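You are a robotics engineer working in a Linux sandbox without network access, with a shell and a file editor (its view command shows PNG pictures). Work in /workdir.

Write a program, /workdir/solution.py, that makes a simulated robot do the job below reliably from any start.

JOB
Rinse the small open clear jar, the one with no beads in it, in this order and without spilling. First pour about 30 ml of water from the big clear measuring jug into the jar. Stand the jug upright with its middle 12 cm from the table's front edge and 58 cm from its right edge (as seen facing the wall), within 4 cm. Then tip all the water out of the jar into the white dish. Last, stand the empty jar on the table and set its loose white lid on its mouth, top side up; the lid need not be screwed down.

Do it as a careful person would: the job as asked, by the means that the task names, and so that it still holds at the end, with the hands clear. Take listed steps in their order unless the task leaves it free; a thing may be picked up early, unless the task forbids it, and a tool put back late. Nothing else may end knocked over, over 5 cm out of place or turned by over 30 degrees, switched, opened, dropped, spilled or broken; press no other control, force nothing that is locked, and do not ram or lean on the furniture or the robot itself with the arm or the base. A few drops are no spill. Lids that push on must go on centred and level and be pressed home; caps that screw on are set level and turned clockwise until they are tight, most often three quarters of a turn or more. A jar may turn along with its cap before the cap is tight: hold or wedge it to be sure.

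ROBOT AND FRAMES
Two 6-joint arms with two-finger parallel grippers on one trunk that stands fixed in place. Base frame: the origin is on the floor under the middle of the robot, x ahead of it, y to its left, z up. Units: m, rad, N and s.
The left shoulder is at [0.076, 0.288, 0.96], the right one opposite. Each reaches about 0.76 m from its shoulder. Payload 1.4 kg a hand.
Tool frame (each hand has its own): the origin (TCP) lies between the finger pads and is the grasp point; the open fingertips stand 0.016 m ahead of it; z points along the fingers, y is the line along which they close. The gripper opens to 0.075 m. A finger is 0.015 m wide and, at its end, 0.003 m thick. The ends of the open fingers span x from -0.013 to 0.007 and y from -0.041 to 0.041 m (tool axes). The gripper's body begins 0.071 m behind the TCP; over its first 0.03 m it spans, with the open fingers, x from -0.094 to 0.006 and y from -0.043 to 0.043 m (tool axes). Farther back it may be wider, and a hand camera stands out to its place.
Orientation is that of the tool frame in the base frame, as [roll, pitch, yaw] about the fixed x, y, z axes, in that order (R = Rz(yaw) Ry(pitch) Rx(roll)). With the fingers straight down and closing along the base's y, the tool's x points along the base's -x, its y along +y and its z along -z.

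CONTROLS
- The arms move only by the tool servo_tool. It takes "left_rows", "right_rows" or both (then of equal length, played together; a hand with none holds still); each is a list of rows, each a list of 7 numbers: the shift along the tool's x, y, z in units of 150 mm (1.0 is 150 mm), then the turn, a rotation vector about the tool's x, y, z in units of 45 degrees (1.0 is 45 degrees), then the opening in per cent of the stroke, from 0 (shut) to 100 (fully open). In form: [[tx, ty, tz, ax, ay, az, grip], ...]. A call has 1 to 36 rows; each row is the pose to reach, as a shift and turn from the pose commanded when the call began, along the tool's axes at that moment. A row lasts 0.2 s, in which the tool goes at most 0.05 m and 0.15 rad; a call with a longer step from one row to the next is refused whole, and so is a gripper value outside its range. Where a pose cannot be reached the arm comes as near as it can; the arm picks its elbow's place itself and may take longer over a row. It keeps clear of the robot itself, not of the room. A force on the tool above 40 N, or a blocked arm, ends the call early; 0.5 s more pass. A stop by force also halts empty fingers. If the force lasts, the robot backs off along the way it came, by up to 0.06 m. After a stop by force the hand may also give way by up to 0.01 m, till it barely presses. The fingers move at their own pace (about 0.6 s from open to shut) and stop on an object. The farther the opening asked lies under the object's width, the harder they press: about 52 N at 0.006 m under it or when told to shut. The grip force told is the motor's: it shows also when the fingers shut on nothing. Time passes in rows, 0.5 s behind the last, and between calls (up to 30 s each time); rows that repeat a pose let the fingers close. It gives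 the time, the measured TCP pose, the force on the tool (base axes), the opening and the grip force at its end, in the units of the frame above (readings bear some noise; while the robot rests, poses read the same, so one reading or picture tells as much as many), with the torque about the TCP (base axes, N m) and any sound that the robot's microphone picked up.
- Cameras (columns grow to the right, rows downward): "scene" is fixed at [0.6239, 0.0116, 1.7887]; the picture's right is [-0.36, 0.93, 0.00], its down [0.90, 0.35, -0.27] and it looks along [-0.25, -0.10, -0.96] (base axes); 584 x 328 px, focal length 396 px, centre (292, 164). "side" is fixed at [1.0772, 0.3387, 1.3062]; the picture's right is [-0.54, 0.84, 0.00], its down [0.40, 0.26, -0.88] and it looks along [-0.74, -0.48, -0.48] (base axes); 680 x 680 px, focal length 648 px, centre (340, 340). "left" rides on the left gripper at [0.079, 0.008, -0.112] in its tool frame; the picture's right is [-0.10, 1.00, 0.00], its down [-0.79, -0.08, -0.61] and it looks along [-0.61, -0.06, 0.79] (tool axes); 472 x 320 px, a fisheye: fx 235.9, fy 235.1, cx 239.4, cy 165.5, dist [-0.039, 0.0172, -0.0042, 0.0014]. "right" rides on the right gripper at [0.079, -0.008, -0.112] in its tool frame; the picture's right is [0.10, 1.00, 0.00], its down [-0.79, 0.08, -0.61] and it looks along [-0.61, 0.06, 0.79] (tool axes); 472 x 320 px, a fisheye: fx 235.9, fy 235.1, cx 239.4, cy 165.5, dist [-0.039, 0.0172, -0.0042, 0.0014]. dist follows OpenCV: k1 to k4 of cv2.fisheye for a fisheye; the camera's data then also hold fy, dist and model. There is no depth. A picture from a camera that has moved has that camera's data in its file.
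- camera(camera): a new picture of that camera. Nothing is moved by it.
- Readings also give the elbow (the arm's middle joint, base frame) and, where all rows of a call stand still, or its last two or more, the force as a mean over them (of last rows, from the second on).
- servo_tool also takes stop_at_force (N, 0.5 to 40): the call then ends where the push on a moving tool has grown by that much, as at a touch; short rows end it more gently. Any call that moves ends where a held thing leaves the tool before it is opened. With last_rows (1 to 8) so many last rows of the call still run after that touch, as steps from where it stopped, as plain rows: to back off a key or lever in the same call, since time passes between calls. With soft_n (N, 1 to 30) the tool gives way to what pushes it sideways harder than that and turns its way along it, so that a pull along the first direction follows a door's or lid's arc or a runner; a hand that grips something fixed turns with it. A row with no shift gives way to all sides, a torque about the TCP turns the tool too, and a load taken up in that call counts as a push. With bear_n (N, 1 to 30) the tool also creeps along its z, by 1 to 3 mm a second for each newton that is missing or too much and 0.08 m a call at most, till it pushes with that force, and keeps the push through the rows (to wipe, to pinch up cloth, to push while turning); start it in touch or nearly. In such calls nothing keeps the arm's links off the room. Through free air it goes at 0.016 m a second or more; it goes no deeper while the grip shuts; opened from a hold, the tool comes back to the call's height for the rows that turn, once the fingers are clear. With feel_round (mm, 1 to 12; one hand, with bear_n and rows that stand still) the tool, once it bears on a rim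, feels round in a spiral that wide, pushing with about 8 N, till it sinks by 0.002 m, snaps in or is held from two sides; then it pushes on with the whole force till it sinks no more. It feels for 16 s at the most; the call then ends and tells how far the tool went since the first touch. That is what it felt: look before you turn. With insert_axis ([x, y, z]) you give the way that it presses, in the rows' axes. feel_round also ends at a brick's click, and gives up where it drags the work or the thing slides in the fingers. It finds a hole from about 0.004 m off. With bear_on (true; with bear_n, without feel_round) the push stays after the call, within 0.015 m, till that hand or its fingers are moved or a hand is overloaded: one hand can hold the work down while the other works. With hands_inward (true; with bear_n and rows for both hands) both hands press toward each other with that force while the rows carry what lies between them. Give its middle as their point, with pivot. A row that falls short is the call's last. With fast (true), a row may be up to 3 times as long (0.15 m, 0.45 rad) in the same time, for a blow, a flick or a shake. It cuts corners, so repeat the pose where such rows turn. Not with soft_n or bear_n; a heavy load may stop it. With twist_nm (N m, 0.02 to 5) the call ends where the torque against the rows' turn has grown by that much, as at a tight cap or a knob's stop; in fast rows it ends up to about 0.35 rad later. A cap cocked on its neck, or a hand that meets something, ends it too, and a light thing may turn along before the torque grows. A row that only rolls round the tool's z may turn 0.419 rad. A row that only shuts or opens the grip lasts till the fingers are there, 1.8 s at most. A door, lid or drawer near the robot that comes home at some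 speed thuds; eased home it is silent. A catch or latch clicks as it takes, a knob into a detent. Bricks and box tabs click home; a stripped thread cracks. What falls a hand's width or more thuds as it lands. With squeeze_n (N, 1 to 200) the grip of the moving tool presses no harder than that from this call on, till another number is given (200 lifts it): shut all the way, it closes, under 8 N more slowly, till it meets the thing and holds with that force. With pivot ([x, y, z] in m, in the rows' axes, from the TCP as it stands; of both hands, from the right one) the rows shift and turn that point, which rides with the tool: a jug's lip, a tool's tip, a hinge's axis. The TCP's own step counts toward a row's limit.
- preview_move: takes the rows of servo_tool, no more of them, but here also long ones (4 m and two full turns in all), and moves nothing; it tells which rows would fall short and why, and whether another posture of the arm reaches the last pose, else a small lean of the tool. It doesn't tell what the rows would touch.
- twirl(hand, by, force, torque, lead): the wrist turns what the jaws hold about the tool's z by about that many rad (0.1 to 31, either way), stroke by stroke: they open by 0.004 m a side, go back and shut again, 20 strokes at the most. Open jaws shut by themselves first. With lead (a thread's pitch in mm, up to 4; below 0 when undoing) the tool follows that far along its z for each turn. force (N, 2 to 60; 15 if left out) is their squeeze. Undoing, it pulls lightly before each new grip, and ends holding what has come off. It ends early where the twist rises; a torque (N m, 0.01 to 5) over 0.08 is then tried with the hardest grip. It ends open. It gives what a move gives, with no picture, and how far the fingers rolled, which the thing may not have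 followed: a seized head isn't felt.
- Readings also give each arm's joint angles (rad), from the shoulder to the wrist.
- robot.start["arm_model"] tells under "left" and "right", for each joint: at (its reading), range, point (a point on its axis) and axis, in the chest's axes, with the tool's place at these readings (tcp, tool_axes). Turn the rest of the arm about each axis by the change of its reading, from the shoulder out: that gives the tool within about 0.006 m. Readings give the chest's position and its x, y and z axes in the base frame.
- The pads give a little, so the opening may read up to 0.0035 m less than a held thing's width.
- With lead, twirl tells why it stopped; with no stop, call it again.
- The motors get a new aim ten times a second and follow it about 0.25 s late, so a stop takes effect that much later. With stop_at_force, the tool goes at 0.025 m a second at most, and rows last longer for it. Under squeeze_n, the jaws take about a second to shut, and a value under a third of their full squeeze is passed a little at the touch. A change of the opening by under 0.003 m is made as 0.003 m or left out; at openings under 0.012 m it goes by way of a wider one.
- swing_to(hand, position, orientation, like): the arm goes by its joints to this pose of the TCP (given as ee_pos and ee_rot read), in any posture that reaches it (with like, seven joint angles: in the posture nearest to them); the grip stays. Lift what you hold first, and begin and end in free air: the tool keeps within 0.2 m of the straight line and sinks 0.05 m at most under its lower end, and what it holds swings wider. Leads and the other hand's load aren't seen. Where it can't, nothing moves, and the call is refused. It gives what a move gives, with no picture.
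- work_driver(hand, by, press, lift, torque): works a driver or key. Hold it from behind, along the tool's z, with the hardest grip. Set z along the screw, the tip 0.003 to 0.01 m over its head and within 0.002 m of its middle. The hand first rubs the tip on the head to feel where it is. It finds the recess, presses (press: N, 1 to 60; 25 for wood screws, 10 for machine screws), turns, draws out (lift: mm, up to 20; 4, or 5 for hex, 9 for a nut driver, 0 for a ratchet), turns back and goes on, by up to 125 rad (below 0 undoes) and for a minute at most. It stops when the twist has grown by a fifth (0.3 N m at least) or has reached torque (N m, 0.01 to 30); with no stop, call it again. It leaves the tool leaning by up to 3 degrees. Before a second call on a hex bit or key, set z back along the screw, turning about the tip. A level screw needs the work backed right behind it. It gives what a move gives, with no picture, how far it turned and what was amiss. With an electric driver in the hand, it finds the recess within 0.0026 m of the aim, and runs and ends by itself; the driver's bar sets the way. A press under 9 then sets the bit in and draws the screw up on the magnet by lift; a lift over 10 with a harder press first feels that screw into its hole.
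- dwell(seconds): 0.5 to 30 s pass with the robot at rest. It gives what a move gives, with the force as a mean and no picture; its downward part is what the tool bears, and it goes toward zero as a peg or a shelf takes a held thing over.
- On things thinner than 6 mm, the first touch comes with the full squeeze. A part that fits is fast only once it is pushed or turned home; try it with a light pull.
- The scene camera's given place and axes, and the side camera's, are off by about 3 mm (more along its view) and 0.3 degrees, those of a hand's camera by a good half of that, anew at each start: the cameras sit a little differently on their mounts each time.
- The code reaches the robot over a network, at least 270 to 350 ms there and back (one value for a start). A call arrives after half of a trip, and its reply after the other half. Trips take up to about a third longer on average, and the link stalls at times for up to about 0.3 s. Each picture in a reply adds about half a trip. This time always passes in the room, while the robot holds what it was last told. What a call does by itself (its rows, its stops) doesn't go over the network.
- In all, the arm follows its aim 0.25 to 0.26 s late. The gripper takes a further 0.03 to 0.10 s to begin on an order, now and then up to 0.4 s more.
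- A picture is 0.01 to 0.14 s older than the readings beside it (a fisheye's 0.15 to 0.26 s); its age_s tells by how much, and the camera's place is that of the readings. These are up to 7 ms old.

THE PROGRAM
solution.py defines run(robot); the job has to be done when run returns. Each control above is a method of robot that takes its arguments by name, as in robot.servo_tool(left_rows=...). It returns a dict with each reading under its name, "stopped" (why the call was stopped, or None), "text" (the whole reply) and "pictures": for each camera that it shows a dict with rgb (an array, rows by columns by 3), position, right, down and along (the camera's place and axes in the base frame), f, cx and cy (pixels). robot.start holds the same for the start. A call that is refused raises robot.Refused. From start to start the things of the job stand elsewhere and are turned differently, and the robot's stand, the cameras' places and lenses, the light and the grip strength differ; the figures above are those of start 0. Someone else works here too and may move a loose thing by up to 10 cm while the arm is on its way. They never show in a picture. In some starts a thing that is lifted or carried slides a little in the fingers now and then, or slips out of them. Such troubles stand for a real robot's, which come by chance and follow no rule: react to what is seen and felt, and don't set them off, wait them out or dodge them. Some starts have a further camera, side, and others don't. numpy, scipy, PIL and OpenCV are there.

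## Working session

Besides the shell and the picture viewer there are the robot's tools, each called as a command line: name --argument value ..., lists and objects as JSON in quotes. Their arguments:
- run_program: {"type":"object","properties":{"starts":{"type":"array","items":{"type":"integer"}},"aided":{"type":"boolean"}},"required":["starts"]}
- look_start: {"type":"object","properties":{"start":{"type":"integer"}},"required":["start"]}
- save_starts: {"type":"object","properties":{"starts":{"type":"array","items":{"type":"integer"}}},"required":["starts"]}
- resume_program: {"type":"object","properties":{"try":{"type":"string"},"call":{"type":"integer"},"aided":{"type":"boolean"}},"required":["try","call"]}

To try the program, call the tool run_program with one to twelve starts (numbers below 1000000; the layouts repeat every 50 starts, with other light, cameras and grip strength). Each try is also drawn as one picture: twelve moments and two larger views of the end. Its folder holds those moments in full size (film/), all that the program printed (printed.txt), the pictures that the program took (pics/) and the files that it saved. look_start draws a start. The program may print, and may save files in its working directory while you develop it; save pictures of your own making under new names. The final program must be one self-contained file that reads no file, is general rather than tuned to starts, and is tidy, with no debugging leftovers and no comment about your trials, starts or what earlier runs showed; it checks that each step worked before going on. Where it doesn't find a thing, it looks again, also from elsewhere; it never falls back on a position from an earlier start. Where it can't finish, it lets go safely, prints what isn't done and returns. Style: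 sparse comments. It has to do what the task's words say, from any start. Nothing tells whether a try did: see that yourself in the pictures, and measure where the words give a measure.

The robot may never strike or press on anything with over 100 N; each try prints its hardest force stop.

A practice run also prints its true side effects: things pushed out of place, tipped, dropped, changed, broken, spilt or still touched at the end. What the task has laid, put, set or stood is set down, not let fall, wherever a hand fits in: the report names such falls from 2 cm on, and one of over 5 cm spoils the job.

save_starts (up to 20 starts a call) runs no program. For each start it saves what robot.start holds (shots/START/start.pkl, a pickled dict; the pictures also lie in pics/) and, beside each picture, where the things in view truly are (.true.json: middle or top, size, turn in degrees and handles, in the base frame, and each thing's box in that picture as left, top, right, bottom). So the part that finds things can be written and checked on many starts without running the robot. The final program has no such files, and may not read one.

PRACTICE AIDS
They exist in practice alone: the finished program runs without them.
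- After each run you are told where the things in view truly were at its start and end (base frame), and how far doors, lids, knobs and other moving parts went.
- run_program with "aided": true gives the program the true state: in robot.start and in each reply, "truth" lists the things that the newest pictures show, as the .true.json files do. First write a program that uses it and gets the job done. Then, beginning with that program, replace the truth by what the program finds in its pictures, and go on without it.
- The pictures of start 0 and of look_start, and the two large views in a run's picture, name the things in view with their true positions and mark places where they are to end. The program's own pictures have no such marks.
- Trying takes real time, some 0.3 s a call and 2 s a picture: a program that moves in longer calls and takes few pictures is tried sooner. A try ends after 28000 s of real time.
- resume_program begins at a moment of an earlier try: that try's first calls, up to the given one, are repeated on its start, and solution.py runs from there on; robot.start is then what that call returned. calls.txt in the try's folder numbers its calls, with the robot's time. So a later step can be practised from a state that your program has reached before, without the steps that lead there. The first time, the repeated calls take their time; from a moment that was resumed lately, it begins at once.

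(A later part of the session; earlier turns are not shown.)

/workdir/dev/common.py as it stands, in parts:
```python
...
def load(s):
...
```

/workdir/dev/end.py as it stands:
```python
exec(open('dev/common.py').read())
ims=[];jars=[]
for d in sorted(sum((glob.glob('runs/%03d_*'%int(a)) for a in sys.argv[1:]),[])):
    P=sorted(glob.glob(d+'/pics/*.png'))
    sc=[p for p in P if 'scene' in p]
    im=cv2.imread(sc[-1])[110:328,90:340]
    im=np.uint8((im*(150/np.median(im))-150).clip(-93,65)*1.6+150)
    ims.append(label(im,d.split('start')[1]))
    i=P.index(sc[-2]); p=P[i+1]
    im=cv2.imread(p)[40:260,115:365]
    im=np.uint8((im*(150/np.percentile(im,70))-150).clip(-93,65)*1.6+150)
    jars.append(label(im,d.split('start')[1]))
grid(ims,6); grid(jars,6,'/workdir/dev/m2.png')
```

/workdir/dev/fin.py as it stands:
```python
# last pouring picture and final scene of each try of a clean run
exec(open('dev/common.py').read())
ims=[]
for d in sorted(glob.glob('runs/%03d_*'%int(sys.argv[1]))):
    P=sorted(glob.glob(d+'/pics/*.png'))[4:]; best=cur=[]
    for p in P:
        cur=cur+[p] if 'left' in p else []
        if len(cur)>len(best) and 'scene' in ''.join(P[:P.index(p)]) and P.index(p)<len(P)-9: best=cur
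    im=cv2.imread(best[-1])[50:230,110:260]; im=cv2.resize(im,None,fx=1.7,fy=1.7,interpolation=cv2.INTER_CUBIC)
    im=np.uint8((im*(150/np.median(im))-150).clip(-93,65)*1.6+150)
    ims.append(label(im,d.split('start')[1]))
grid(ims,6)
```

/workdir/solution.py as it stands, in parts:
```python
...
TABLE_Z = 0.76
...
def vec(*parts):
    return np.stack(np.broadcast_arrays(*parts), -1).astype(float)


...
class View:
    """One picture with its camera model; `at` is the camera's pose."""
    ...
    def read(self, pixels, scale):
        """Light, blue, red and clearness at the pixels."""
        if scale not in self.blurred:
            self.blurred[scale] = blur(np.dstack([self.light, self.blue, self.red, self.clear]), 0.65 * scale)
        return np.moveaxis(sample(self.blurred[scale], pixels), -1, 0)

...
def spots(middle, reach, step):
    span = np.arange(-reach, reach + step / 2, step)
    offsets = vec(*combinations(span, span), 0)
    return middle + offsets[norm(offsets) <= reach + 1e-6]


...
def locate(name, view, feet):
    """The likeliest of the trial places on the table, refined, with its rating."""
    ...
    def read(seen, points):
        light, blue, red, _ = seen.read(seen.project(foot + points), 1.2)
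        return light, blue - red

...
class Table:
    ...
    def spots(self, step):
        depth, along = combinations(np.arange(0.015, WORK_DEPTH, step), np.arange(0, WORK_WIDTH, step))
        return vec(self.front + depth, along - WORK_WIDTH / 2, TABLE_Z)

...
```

run_program --starts '[1117,1219,1320,1422,1523,1624,1726,1828,1929,2030,2131,2232]'

```text
start 1117: the program ran to its end; ended at 406 s after 175 calls; force stops 0; side effects: none; picture: runs/063_start1117/film.png
truly, at the start (base frame, m): water jug middle [0.377, -0.216, 0.832], turned 54.0 degrees; spare bead jar middle [0.469, 0.164, 0.789], turned -50.0 degrees; work table top [0.7, 0.05, 0.76], turned -90.0 degrees; sorting dish middle [0.465, 0.332, 0.772], turned 63.0 degrees; jar lid middle [0.4, 0.15, 0.766], turned -90.0 degrees; brass bangle middle [0.67, -0.37, 0.762], turned -90.0 degrees; steel bangle middle [0.7, -0.285, 0.762], turned -90.0 degrees; sponge middle [0.63, -0.48, 0.776]; round-nose pliers handle middle [0.582, -0.055, 0.766], turned to -0.0 degrees (shut 0.0, open 15.0); round-nose pliers middle [0.607, -0.051, 0.766], turned -90.0 degrees; gift box lid middle [0.82, -0.31, 0.781], turned -90.0 degrees; gift box middle [0.82, -0.31, 0.773], turned -90.0 degrees; phone middle [0.822, -0.104, 0.764], turned -105.0 degrees; heart charm middle [0.803, -0.072, 0.77], turned 25.0 degrees; top drawer unit drawer middle [0.653, -0.38, 0.503], slid to 0.0 (shut 0.0, open 0.455); flat-nose pliers middle [0.789, -0.014, 0.765], turned -90.0 degrees
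truly, at the end (base frame, m): water jug middle [0.406, -0.116, 0.832], turned -119.0 degrees; spare bead jar middle [0.407, 0.234, 0.789], turned -108.0 degrees; work table top [0.7, 0.05, 0.76], turned -90.0 degrees; sorting dish middle [0.465, 0.332, 0.772], turned 63.0 degrees; jar lid middle [0.407, 0.234, 0.818], turned -89.0 degrees
truly, parts that move: round-nose pliers handle turns from 0 (shut) to 15 (open) degrees: -0 at the start, -0 to -0 on the way, -0 at the end; top drawer unit drawer slides from 0 (shut) to 455 (open) mm: 0 at the start, 0 to 0 on the way, 0 at the end; bead drop turns from -125 (shut) to 125 (open) degrees: -101.1 at the start, -101.1 to -101.1 on the way, -101.1 at the end; bead drop turns from -125 (shut) to 133 (open) degrees: 125.6 at the start, 125.6 to 125.6 on the way, 125.6 at the end; flat-nose pliers handle turns from 0 (shut) to 24 (open) degrees: -0 at the start, -0 to -0 on the way, -0 at the end; cleaner start key slides from 0 (shut) to 2 (open) mm: -0 at the start, -0 to -0 on the way, -0 at the end; kitchen scale tare button slides from 0 (shut) to 2 (open) mm: -0 at the start, -0 to -0 on the way, -0 at the end
About 33 ml are in the jar.
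Done.

start 1219: the program ran to its end; ended at 396 s after 172 calls; force stops 0; side effects: none; picture: runs/063_start1219/film.png
truly, at the start (base frame, m): water jug middle [0.464, -0.225, 0.832], turned -66.0 degrees; spare bead jar middle [0.327, 0.116, 0.789], turned 71.0 degrees; work table top [0.7, 0.05, 0.76], turned -90.0 degrees; sorting dish middle [0.495, 0.305, 0.772], turned 76.0 degrees; jar lid middle [0.4, 0.15, 0.766], turned -90.0 degrees; sponge middle [0.63, -0.48, 0.776]; brass bangle middle [0.67, -0.37, 0.762], turned -90.0 degrees; round-nose pliers handle middle [0.582, -0.055, 0.766], turned to -0.0 degrees (shut 0.0, open 15.0); round-nose pliers middle [0.607, -0.051, 0.766], turned -90.0 degrees; steel bangle middle [0.7, -0.285, 0.762], turned -90.0 degrees; head pin middle [0.618, 0.264, 0.761], turned 160.0 degrees; head pin middle [0.622, 0.264, 0.761], turned 164.0 degrees; ear hook middle [0.642, 0.205, 0.761], turned -35.0 degrees; head pin middle [0.626, 0.263, 0.761], turned 169.0 degrees; head pin middle [0.631, 0.264, 0.761], turned 174.0 degrees
truly, at the end (base frame, m): water jug middle [0.417, -0.113, 0.832], turned -101.0 degrees; spare bead jar middle [0.394, 0.062, 0.789], turned 6.0 degrees; work table top [0.7, 0.05, 0.76], turned -90.0 degrees; sorting dish middle [0.495, 0.305, 0.772], turned 76.0 degrees; jar lid middle [0.394, 0.062, 0.818], turned -96.0 degrees
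truly, parts that move: round-nose pliers handle turns from 0 (shut) to 15 (open) degrees: -0 at the start, -0 to -0 on the way, -0 at the end; cleaner time key slides from 0 (shut) to 2 (open) mm: -0 at the start, -0 to -0 on the way, -0 at the end; bead drop turns from -125 (shut) to 125 (open) degrees: -101.1 at the start, -101.1 to -101.1 on the way, -101.1 at the end; kitchen scale tare button slides from 0 (shut) to 2 (open) mm: -0 at the start, -0 to -0 on the way, -0 at the end; top drawer unit drawer slides from 0 (shut) to 455 (open) mm: 0 at the start, 0 to 0 on the way, 0 at the end
About 28 ml are in the jar.
Done.

start 1320: the program ran to its end; ended at 353 s after 154 calls; force stops 0; side effects: none; picture: runs/063_start1320/film.png
truly, at the start (base frame, m): water jug middle [0.408, -0.192, 0.832], turned 40.0 degrees; spare bead jar middle [0.502, 0.028, 0.789], turned 21.0 degrees; work table top [0.7, 0.05, 0.76], turned -90.0 degrees; sorting dish middle [0.511, 0.214, 0.772], turned -156.0 degrees; jar lid middle [0.4, 0.15, 0.766], turned -90.0 degrees; sorting dish middle [0.63, 0.38, 0.772], turned -90.0 degrees; ear hook middle [0.643, 0.205, 0.761], turned -35.0 degrees; sponge middle [0.63, -0.48, 0.776]
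truly, at the end (base frame, m): water jug middle [0.417, -0.115, 0.832], turned -119.0 degrees; spare bead jar middle [0.384, 0.063, 0.789], turned -64.0 degrees; work table top [0.7, 0.05, 0.76], turned -90.0 degrees; sorting dish middle [0.511, 0.214, 0.772], turned -156.0 degrees; jar lid middle [0.384, 0.063, 0.818], turned -92.0 degrees
truly, parts that move: kitchen scale tare button slides from 0 (shut) to 2 (open) mm: -0 at the start, -0 to -0 on the way, -0 at the end; bead drop turns from -125 (shut) to 125 (open) degrees: -101.1 at the start, -101.1 to -101.1 on the way, -101.1 at the end; round-nose pliers handle turns from 0 (shut) to 15 (open) degrees: -0 at the start, -0 to -0 on the way, -0 at the end; cleaner time key slides from 0 (shut) to 2 (open) mm: -0 at the start, -0 to -0 on the way, -0 at the end; cleaner start key slides from 0 (shut) to 2 (open) mm: -0 at the start, -0 to -0 on the way, -0 at the end
About 32 ml are in the jar.
Done.

start 1422: the program ran to its end; ended at 315 s after 142 calls; force stops 0; side effects: none; picture: runs/063_start1422/film.png
truly, at the start (base frame, m): water jug middle [0.496, -0.204, 0.832], turned -146.0 degrees; spare bead jar middle [0.592, 0.038, 0.789], turned -144.0 degrees; work table top [0.75, 0.05, 0.76], turned -90.0 degrees; sorting dish middle [0.605, 0.236, 0.772], turned 3.0 degrees; jar lid middle [0.45, 0.15, 0.766], turned -90.0 degrees
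truly, at the end (base frame, m): water jug middle [0.466, -0.121, 0.832], turned -130.0 degrees; spare bead jar middle [0.427, 0.236, 0.789], turned -153.0 degrees; work table top [0.75, 0.05, 0.76], turned -90.0 degrees; sorting dish middle [0.605, 0.236, 0.772], turned 3.0 degrees; jar lid middle [0.427, 0.236, 0.818], turned -89.0 degrees
truly, parts that move: kitchen scale tare button slides from 0 (shut) to 2 (open) mm: -0 at the start, -0 to -0 on the way, -0 at the end; round-nose pliers handle turns from 0 (shut) to 15 (open) degrees: -0 at the start, -0 to -0 on the way, -0 at the end; bead drop turns from -125 (shut) to 125 (open) degrees: -101.1 at the start, -101.1 to -101.1 on the way, -101.1 at the end
About 27 ml are in the jar.
Done.

start 1523: the program ran to its end; ended at 378 s after 169 calls; force stops 0; side effects: none; picture: runs/063_start1523/film.png
truly, at the start (base frame, m): water jug middle [0.481, -0.236, 0.832], turned -113.0 degrees; spare bead jar middle [0.402, 0.045, 0.789], turned 117.0 degrees; work table top [0.75, 0.05, 0.76], turned -90.0 degrees; sorting dish middle [0.479, 0.282, 0.772], turned 64.0 degrees; jar lid middle [0.45, 0.15, 0.766], turned -90.0 degrees; round-nose pliers handle middle [0.632, -0.055, 0.766], turned to -0.0 degrees (shut 0.0, open 15.0); sponge middle [0.68, -0.48, 0.776]; brass bangle middle [0.72, -0.37, 0.762], turned -90.0 degrees; round-nose pliers middle [0.657, -0.051, 0.766], turned -90.0 degrees
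truly, at the end (base frame, m): water jug middle [0.472, -0.119, 0.832], turned -101.0 degrees; spare bead jar middle [0.431, 0.06, 0.789], turned 61.0 degrees; sorting dish middle [0.479, 0.282, 0.772], turned 65.0 degrees; jar lid middle [0.431, 0.06, 0.818], turned -90.0 degrees
truly, parts that move: round-nose pliers handle turns from 0 (shut) to 15 (open) degrees: -0 at the start, -0 to -0 on the way, -0 at the end; cleaner time key slides from 0 (shut) to 2 (open) mm: -0 at the start, -0 to -0 on the way, -0 at the end; bead drop turns from -125 (shut) to 144 (open) degrees: 135.7 at the start, 135.7 to 135.7 on the way, 135.7 at the end; flat-nose pliers handle turns from 0 (shut) to 24 (open) degrees: -0 at the start, -0 to -0 on the way, -0 at the end; kitchen scale tare button slides from 0 (shut) to 2 (open) mm: -0 at the start, -0 to -0 on the way, -0 at the end
About 30 ml are in the jar.
Done.

start 1624: the program ran to its end; ended at 412 s after 174 calls; force stops 0; side effects: none; picture: runs/063_start1624/film.png
truly, at the start (base frame, m): water jug middle [0.545, -0.238, 0.832], turned 94.0 degrees; spare bead jar middle [0.658, 0.018, 0.789], turned -78.0 degrees; work table top [0.8, 0.0, 0.76], turned -90.0 degrees; sorting dish middle [0.62, 0.181, 0.772], turned -70.0 degrees; jar lid middle [0.5, 0.1, 0.766], turned -90.0 degrees; sorting dish middle [0.73, 0.33, 0.772], turned -90.0 degrees; round-nose pliers handle middle [0.682, -0.105, 0.766], turned to -0.0 degrees (shut 0.0, open 15.0); round-nose pliers middle [0.707, -0.101, 0.766], turned -90.0 degrees; ear hook middle [0.742, 0.155, 0.761], turned -35.0 degrees; kitchen scale tare button middle [0.674, 0.565, 0.779], slid to -0.0 (shut 0.0, open 0.002);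 brass bangle middle [0.77, -0.42, 0.762], turned -90.0 degrees; sponge middle [0.73, -0.53, 0.776]; steel bangle middle [0.8, -0.335, 0.762], turned -90.0 degrees; ear hook middle [0.783, 0.137, 0.761], turned -151.0 degrees; ear hook middle [0.755, 0.076, 0.761], turned -29.0 degrees; ear hook middle [0.787, 0.141, 0.761], turned -1.0 degrees
truly, at the end (base frame, m): water jug middle [0.519, -0.168, 0.832], turned -110.0 degrees; spare bead jar middle [0.48, 0.024, 0.789], turned -117.0 degrees; work table top [0.8, 0.0, 0.76], turned -90.0 degrees; sorting dish middle [0.62, 0.181, 0.772], turned -70.0 degrees; jar lid middle [0.48, 0.024, 0.818], turned -90.0 degrees
truly, parts that move: round-nose pliers handle turns from 0 (shut) to 15 (open) degrees: -0 at the start, -0 to -0 on the way, -0 at the end; kitchen scale tare button slides from 0 (shut) to 2 (open) mm: -0 at the start, -0 to -0 on the way, -0 at the end; bead drop turns from -125 (shut) to 125 (open) degrees: -101.1 at the start, -101.1 to -101.1 on the way, -101.1 at the end
While pouring 30 ml into the jar: the jar has been moved.
About 30 ml are in the jar.
Done.

start 1726: the program ran to its end; ended at 307 s after 141 calls; force stops 0; side effects: none; picture: runs/063_start1726/film.png
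truly, at the start (base frame, m): water jug middle [0.605, -0.26, 0.832], turned 151.0 degrees; spare bead jar middle [0.464, 0.053, 0.789], turned -161.0 degrees; work table top [0.8, 0.05, 0.76], turned -90.0 degrees; sorting dish middle [0.573, 0.288, 0.772], turned -91.0 degrees; jar lid middle [0.5, 0.15, 0.766], turned -90.0 degrees; sponge middle [0.73, -0.48, 0.776]; round-nose pliers handle middle [0.682, -0.055, 0.766], turned to -0.0 degrees (shut 0.0, open 15.0); brass bangle middle [0.77, -0.37, 0.762], turned -90.0 degrees; round-nose pliers middle [0.707, -0.051, 0.766], turned -90.0 degrees; steel bangle middle [0.8, -0.285, 0.762], turned -90.0 degrees
truly, at the end (base frame, m): water jug middle [0.526, -0.122, 0.832], turned -111.0 degrees; spare bead jar middle [0.503, 0.06, 0.789], turned 138.0 degrees; work table top [0.8, 0.05, 0.76], turned -90.0 degrees; sorting dish middle [0.573, 0.288, 0.772], turned -91.0 degrees; jar lid middle [0.503, 0.06, 0.818], turned -89.0 degrees
truly, parts that move: round-nose pliers handle turns from 0 (shut) to 15 (open) degrees: -0 at the start, -0 to -0 on the way, -0 at the end; cleaner time key slides from 0 (shut) to 2 (open) mm: -0 at the start, -0 to -0 on the way, -0 at the end; cleaner start key slides from 0 (shut) to 2 (open) mm: -0 at the start, -0 to -0 on the way, -0 at the end; flat-nose pliers handle turns from 0 (shut) to 24 (open) degrees: -0 at the start, -0 to -0 on the way, -0 at the end; kitchen scale tare button slides from 0 (shut) to 2 (open) mm: -0 at the start, -0 to -0 on the way, -0 at the end
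About 31 ml are in the jar.
Done.

start 1828: the program ran to its end; ended at 523 s after 219 calls; force stops 0; side effects: none; picture: runs/063_start1828/film.png
truly, at the start (base frame, m): water jug middle [0.55, -0.252, 0.832], turned 6.0 degrees; spare bead jar middle [0.492, 0.115, 0.789], turned 175.0 degrees; work table top [0.7, 0.05, 0.76], turned -90.0 degrees; sorting dish middle [0.533, 0.21, 0.772], turned -71.0 degrees; jar lid middle [0.4, 0.15, 0.766], turned -90.0 degrees; brass bangle middle [0.67, -0.37, 0.762], turned -90.0 degrees; sponge middle [0.63, -0.48, 0.776]; steel bangle middle [0.7, -0.285, 0.762], turned -90.0 degrees; round-nose pliers handle middle [0.582, -0.055, 0.766], turned to -0.0 degrees (shut 0.0, open 15.0); round-nose pliers middle [0.607, -0.051, 0.766], turned -90.0 degrees; gift box lid middle [0.82, -0.31, 0.781], turned -90.0 degrees; gift box middle [0.82, -0.31, 0.773], turned -90.0 degrees; head pin middle [0.618, 0.264, 0.761], turned 160.0 degrees; head pin middle [0.622, 0.264, 0.761], turned 164.0 degrees; head pin middle [0.626, 0.263, 0.761], turned 169.0 degrees; ear hook middle [0.642, 0.205, 0.761], turned -35.0 degrees
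truly, at the end (base frame, m): water jug middle [0.413, -0.11, 0.832], turned -121.0 degrees; spare bead jar middle [0.418, 0.241, 0.789], turned 114.0 degrees; work table top [0.7, 0.05, 0.76], turned -90.0 degrees; sorting dish middle [0.533, 0.21, 0.772], turned -71.0 degrees; jar lid middle [0.418, 0.241, 0.818], turned -90.0 degrees
truly, parts that move: round-nose pliers handle turns from 0 (shut) to 15 (open) degrees: -0 at the start, -0 to -0 on the way, -0 at the end; kitchen scale tare button slides from 0 (shut) to 2 (open) mm: -0 at the start, -0 to -0 on the way, -0 at the end; cleaner time key slides from 0 (shut) to 2 (open) mm: -0 at the start, -0 to -0 on the way, -0 at the end; cleaner start key slides from 0 (shut) to 2 (open) mm: -0 at the start, -0 to -0 on the way, -0 at the end; bead drop turns from -125 (shut) to 125 (open) degrees: -101.1 at the start, -101.1 to -101.1 on the way, -101.1 at the end; bead drop turns from -125 (shut) to 125 (open) degrees: -101.1 at the start, -101.1 to -101.1 on the way, -101.1 at the end; bead drop turns from -125 (shut) to 125 (open) degrees: 101 at the start, 101 to 101 on the way, 101 at the end; bead drop turns from -125 (shut) to 125 (open) degrees: -67.2 at the start, -67.2 to -67.2 on the way, -67.2 at the end
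While pouring 30 ml into the jar: the jug was not seen beside the jar.
About 30 ml are in the jar.
Done.

start 1929: the program ran to its end; ended at 349 s after 160 calls; force stops 0; side effects: none; picture: runs/063_start1929/film.png
truly, at the start (base frame, m): water jug middle [0.391, -0.311, 0.832], turned 68.0 degrees; spare bead jar middle [0.377, 0.014, 0.789], turned -159.0 degrees; work table top [0.7, 0.0, 0.76], turned -90.0 degrees; sorting dish middle [0.555, 0.232, 0.772], turned 7.0 degrees; jar lid middle [0.4, 0.1, 0.766], turned -90.0 degrees; round-nose pliers handle middle [0.582, -0.105, 0.766], turned to -0.0 degrees (shut 0.0, open 15.0); round-nose pliers middle [0.607, -0.102, 0.766], turned -90.0 degrees
truly, at the end (base frame, m): water jug middle [0.416, -0.162, 0.832], turned -117.0 degrees; spare bead jar middle [0.479, 0.14, 0.789], turned 140.0 degrees; work table top [0.7, 0.0, 0.76], turned -90.0 degrees; sorting dish middle [0.555, 0.232, 0.772], turned 7.0 degrees; jar lid middle [0.479, 0.14, 0.818], turned -90.0 degrees; kitchen scale tare button middle [0.574, 0.565, 0.779], slid to -0.0 (shut 0.0, open 0.002)
truly, parts that move: round-nose pliers handle turns from 0 (shut) to 15 (open) degrees: -0 at the start, -0 to -0 on the way, -0 at the end; kitchen scale tare button slides from 0 (shut) to 2 (open) mm: -0 at the start, -0 to -0 on the way, -0 at the end; bead drop turns from -125 (shut) to 125 (open) degrees: -101.1 at the start, -101.1 to -101.1 on the way, -101.1 at the end; bead drop turns from -125 (shut) to 125 (open) degrees: -101.1 at the start, -101.1 to -101.1 on the way, -101.1 at the end; bead drop turns from -125 (shut) to 133 (open) degrees: 125.6 at the start, 125.6 to 125.6 on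 the way, 125.6 at the end; flat-nose pliers handle turns from 0 (shut) to 24 (open) degrees: -0 at the start, -0 to -0 on the way, -0 at the end; resin lamp key slides from 0 (shut) to 2 (open) mm: -0 at the start, -0 to -0 on the way, -0 at the end
About 30 ml are in the jar.
Done.

start 2030: the program ran to its end; ended at 376 s after 162 calls; force stops 0; side effects: none; picture: runs/063_start2030/film.png
truly, at the start (base frame, m): water jug middle [0.43, -0.245, 0.832], turned 167.0 degrees; spare bead jar middle [0.558, 0.101, 0.789], turned 38.0 degrees; work table top [0.7, 0.05, 0.76], turned -90.0 degrees; sorting dish middle [0.521, 0.278, 0.772], turned -172.0 degrees; jar lid middle [0.4, 0.15, 0.766], turned -90.0 degrees; sponge middle [0.63, -0.48, 0.776]; round-nose pliers handle middle [0.582, -0.055, 0.766], turned to -0.0 degrees (shut 0.0, open 15.0); brass bangle middle [0.67, -0.37, 0.762], turned -90.0 degrees; round-nose pliers middle [0.607, -0.051, 0.766], turned -90.0 degrees; steel bangle middle [0.7, -0.285, 0.762], turned -90.0 degrees
truly, at the end (base frame, m): water jug middle [0.418, -0.118, 0.832], turned -120.0 degrees; spare bead jar middle [0.392, 0.064, 0.789], turned -19.0 degrees; work table top [0.7, 0.05, 0.76], turned -90.0 degrees; sorting dish middle [0.521, 0.278, 0.772], turned -172.0 degrees; jar lid middle [0.392, 0.064, 0.818], turned -90.0 degrees
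truly, parts that move: round-nose pliers handle turns from 0 (shut) to 15 (open) degrees: -0 at the start, -0 to -0 on the way, -0 at the end; kitchen scale tare button slides from 0 (shut) to 2 (open) mm: -0 at the start, -0 to -0 on the way, -0 at the end; flat-nose pliers handle turns from 0 (shut) to 24 (open) degrees: -0 at the start, -0 to -0 on the way, -0 at the end
About 30 ml are in the jar.
Done.

start 2131: the program ran to its end; ended at 331 s after 143 calls; force stops 0; side effects: none; picture: runs/063_start2131/film.png
truly, at the start (base frame, m): water jug middle [0.587, -0.171, 0.832], turned 176.0 degrees; spare bead jar middle [0.462, -0.03, 0.789], turned -57.0 degrees; work table top [0.8, 0.0, 0.76], turned -90.0 degrees; sorting dish middle [0.517, 0.202, 0.772], turned 137.0 degrees; jar lid middle [0.5, 0.1, 0.766], turned -90.0 degrees
truly, at the end (base frame, m): water jug middle [0.517, -0.167, 0.832], turned -110.0 degrees; spare bead jar middle [0.498, 0.003, 0.789], turned 13.0 degrees; sorting dish middle [0.517, 0.202, 0.772], turned 137.0 degrees; jar lid middle [0.498, 0.003, 0.818], turned -97.0 degrees
truly, parts that move: kitchen scale tare button slides from 0 (shut) to 2 (open) mm: -0 at the start, -0 to -0 on the way, -0 at the end; round-nose pliers handle turns from 0 (shut) to 15 (open) degrees: -0 at the start, -0 to -0 on the way, -0 at the end; flat-nose pliers handle turns from 0 (shut) to 24 (open) degrees: -0 at the start, -0 to -0 on the way, -0 at the end
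About 29 ml are in the jar.
Done.

start 2232: the program ran to its end; ended at 361 s after 162 calls; force stops 0; side effects: none; picture: runs/063_start2232/film.png
truly, at the start (base frame, m): water jug middle [0.551, -0.283, 0.832], turned -146.0 degrees; spare bead jar middle [0.551, 0.045, 0.789], turned -27.0 degrees; work table top [0.75, 0.0, 0.76], turned -90.0 degrees; sorting dish middle [0.485, 0.18, 0.772], turned -96.0 degrees; jar lid middle [0.45, 0.1, 0.766], turned -90.0 degrees
truly, at the end (base frame, m): water jug middle [0.465, -0.167, 0.832], turned -141.0 degrees; spare bead jar middle [0.522, 0.062, 0.789], turned 60.0 degrees; work table top [0.75, 0.0, 0.76], turned -90.0 degrees; sorting dish middle [0.485, 0.18, 0.772], turned -96.0 degrees; jar lid middle [0.522, 0.062, 0.818], turned -91.0 degrees
truly, parts that move: round-nose pliers handle turns from 0 (shut) to 15 (open) degrees: -0 at the start, -0 to -0 on the way, -0 at the end; bead drop turns from -125 (shut) to 125 (open) degrees: -101.1 at the start, -101.1 to -101.1 on the way, -101.1 at the end; bead drop turns from -125 (shut) to 125 (open) degrees: -67.2 at the start, -67.2 to -67.2 on the way, -67.2 at the end; bead drop turns from -125 (shut) to 125 (open) degrees: 101 at the start, 101 to 101 on the way, 101 at the end; bead drop turns from -125 (shut) to 125 (open) degrees: -101.1 at the start, -101.1 to -101.1 on the way, -101.1 at the end
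About 30 ml are in the jar.
Done.
```

```bash
cd /workdir && python3 dev/wet.py 63 && cp dev/m.png dev/m3.png && python3 dev/end.py 63 && cp dev/m2.png dev/m4.png && python3 dev/fin.py 063 && python3 - <<'E'
import cv2,numpy as np
a=[cv2.imread('/workdir/dev/'+f) for f in ('m3.png','m4.png','m.png')]
cv2.imwrite('/workdir/dev/m.png',np.vstack([cv2.resize(i,(1440,int(i.shape[0]*1440/i.shape[1]))) for i in a]))
E
for s in 1624 1828; do ls runs/063_start$s/pics | grep png | tr '\n' ' '; echo; done
```

```text
000_left.png 000_right.png 000_scene.png 000_side.png 004_left.png 007_left.png 010_left.png 014_right.png 017_right.png 020_right.png 021_scene.png 024_right.png 026_right.png 031_left.png 045_scene.png 061_right.png 064_right.png 065_scene.png 067_scene.png 070_left.png 072_left.png 075_scene.png 076_scene.png 078_left.png 081_left.png 083_scene.png 091_left.png 092_scene.png 094_left.png 095_scene.png 097_left.png 098_scene.png 100_left.png 101_scene.png 103_left.png 105_left.png 107_left.png 109_left.png 111_left.png 113_left.png 116_left.png 118_left.png 120_left.png 122_left.png 124_left.png 126_left.png 128_left.png 130_left.png 133_left.png 135_left.png 137_left.png 139_left.png 141_left.png 143_left.png 146_left.png 161_scene.png 163_left.png 165_left.png 167_left.png 173_scene.png 183_left.png 185_left.png 188_left.png 192_left.png 204_left.png 206_scene.png 
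000_left.png 000_right.png 000_scene.png 000_side.png 002_left.png 005_left.png 008_left.png 012_right.png 015_right.png 018_right.png 019_scene.png 022_right.png 024_right.png 029_left.png 043_scene.png 059_right.png 062_right.png 063_scene.png 065_scene.png 067_left.png 070_left.png 073_scene.png 081_left.png 082_scene.png 084_left.png 098_scene.png 100_left.png 104_left.png 107_right.png 111_right.png 113_right.png 116_scene.png 118_left.png 120_left.png 124_scene.png 131_left.png 132_scene.png 134_left.png 135_scene.png 137_left.png 138_scene.png 140_left.png 141_scene.png 143_left.png 145_left.png 147_left.png 149_left.png 151_left.png 153_left.png 155_left.png 157_left.png 159_left.png 161_left.png 164_left.png 166_left.png 168_left.png 170_left.png 172_left.png 174_left.png 176_left.png 178_left.png 180_left.png 182_left.png 184_left.png 186_left.png 189_left.png 191_left.png 193_left.png 196_left.png 210_scene.png 212_left.png 214_left.png 216_left.png 222_scene.png 232_left.png 234_left.png 236_left.png 241_left.png 252_left.png 254_scene.png 
```

View /workdir/dev/m.png

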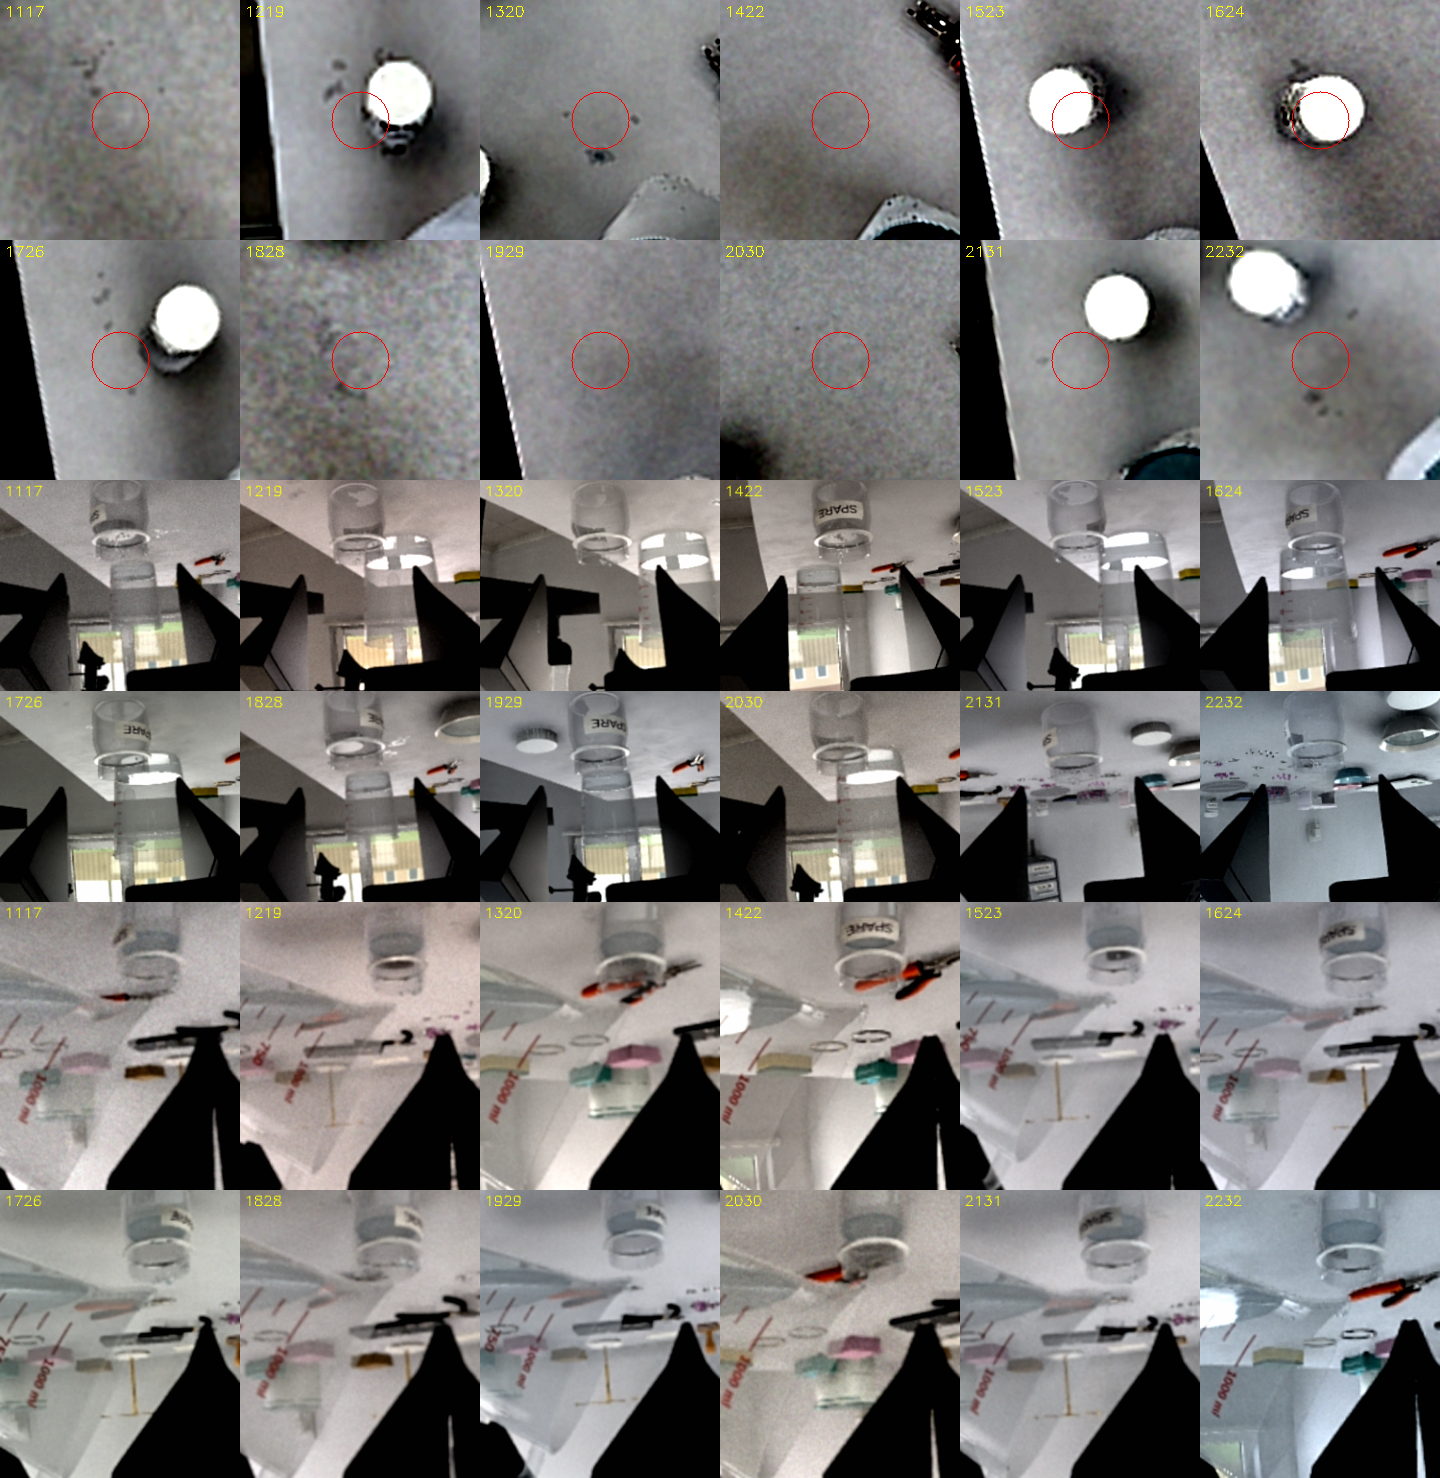

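View /workdir/runs/063_start1828/film.png

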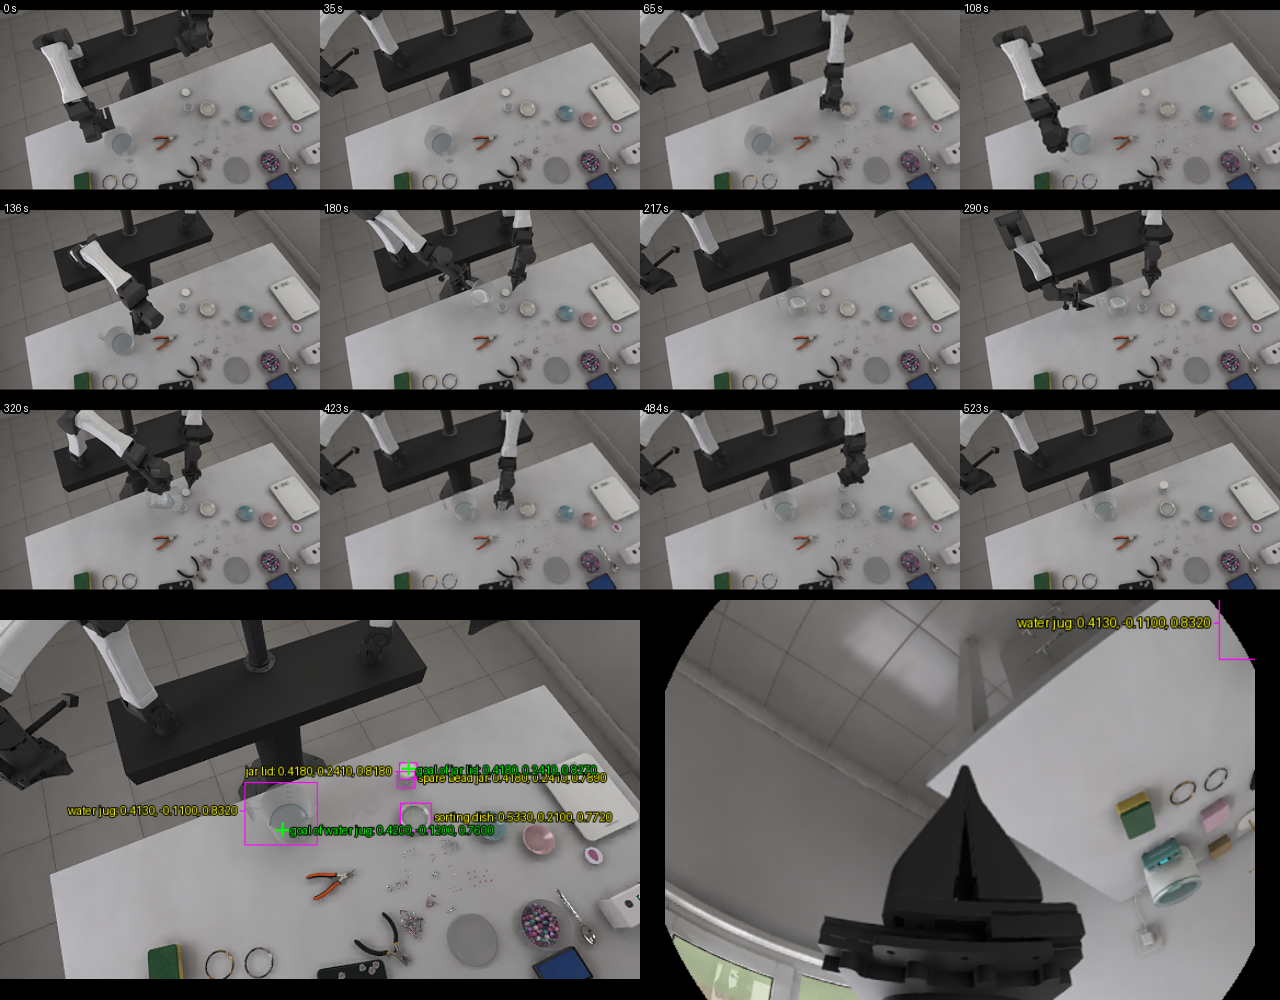

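```bash
cd /workdir && cmp solution.py old/clean_v6.py && cat > dev/q.py <<'E'
exec(open('dev/common.py').read())
def pic(f):
    p=json.load(open(f[:-4]+'.json')); p['rgb']=cv2.imread(f)[:,:,::-1].copy(); return p
d='runs/063_start1624/pics/'
for f in ('045_scene','065_scene','067_scene','075_scene','076_scene'):
    print(f,locate('jar',View(pic(d+f+'.png')),spots(vec(.5,0.02,TABLE_Z),0.12,0.003)))
E
python3 dev/q.py
```

```text
045_scene (array([ 0.5739, -0.0335,  0.7601]), 0.5358446121438819)
065_scene (array([ 0.5739, -0.0334,  0.76  ]), 0.5272485905454806)
067_scene (array([ 0.574 , -0.0334,  0.76  ]), 0.5420531796688667)
075_scene (array([0.4969, 0.0149, 0.76  ]), 0.49317870123692076)
076_scene (array([0.4969, 0.0149, 0.76  ]), 0.4988176327793446)
```

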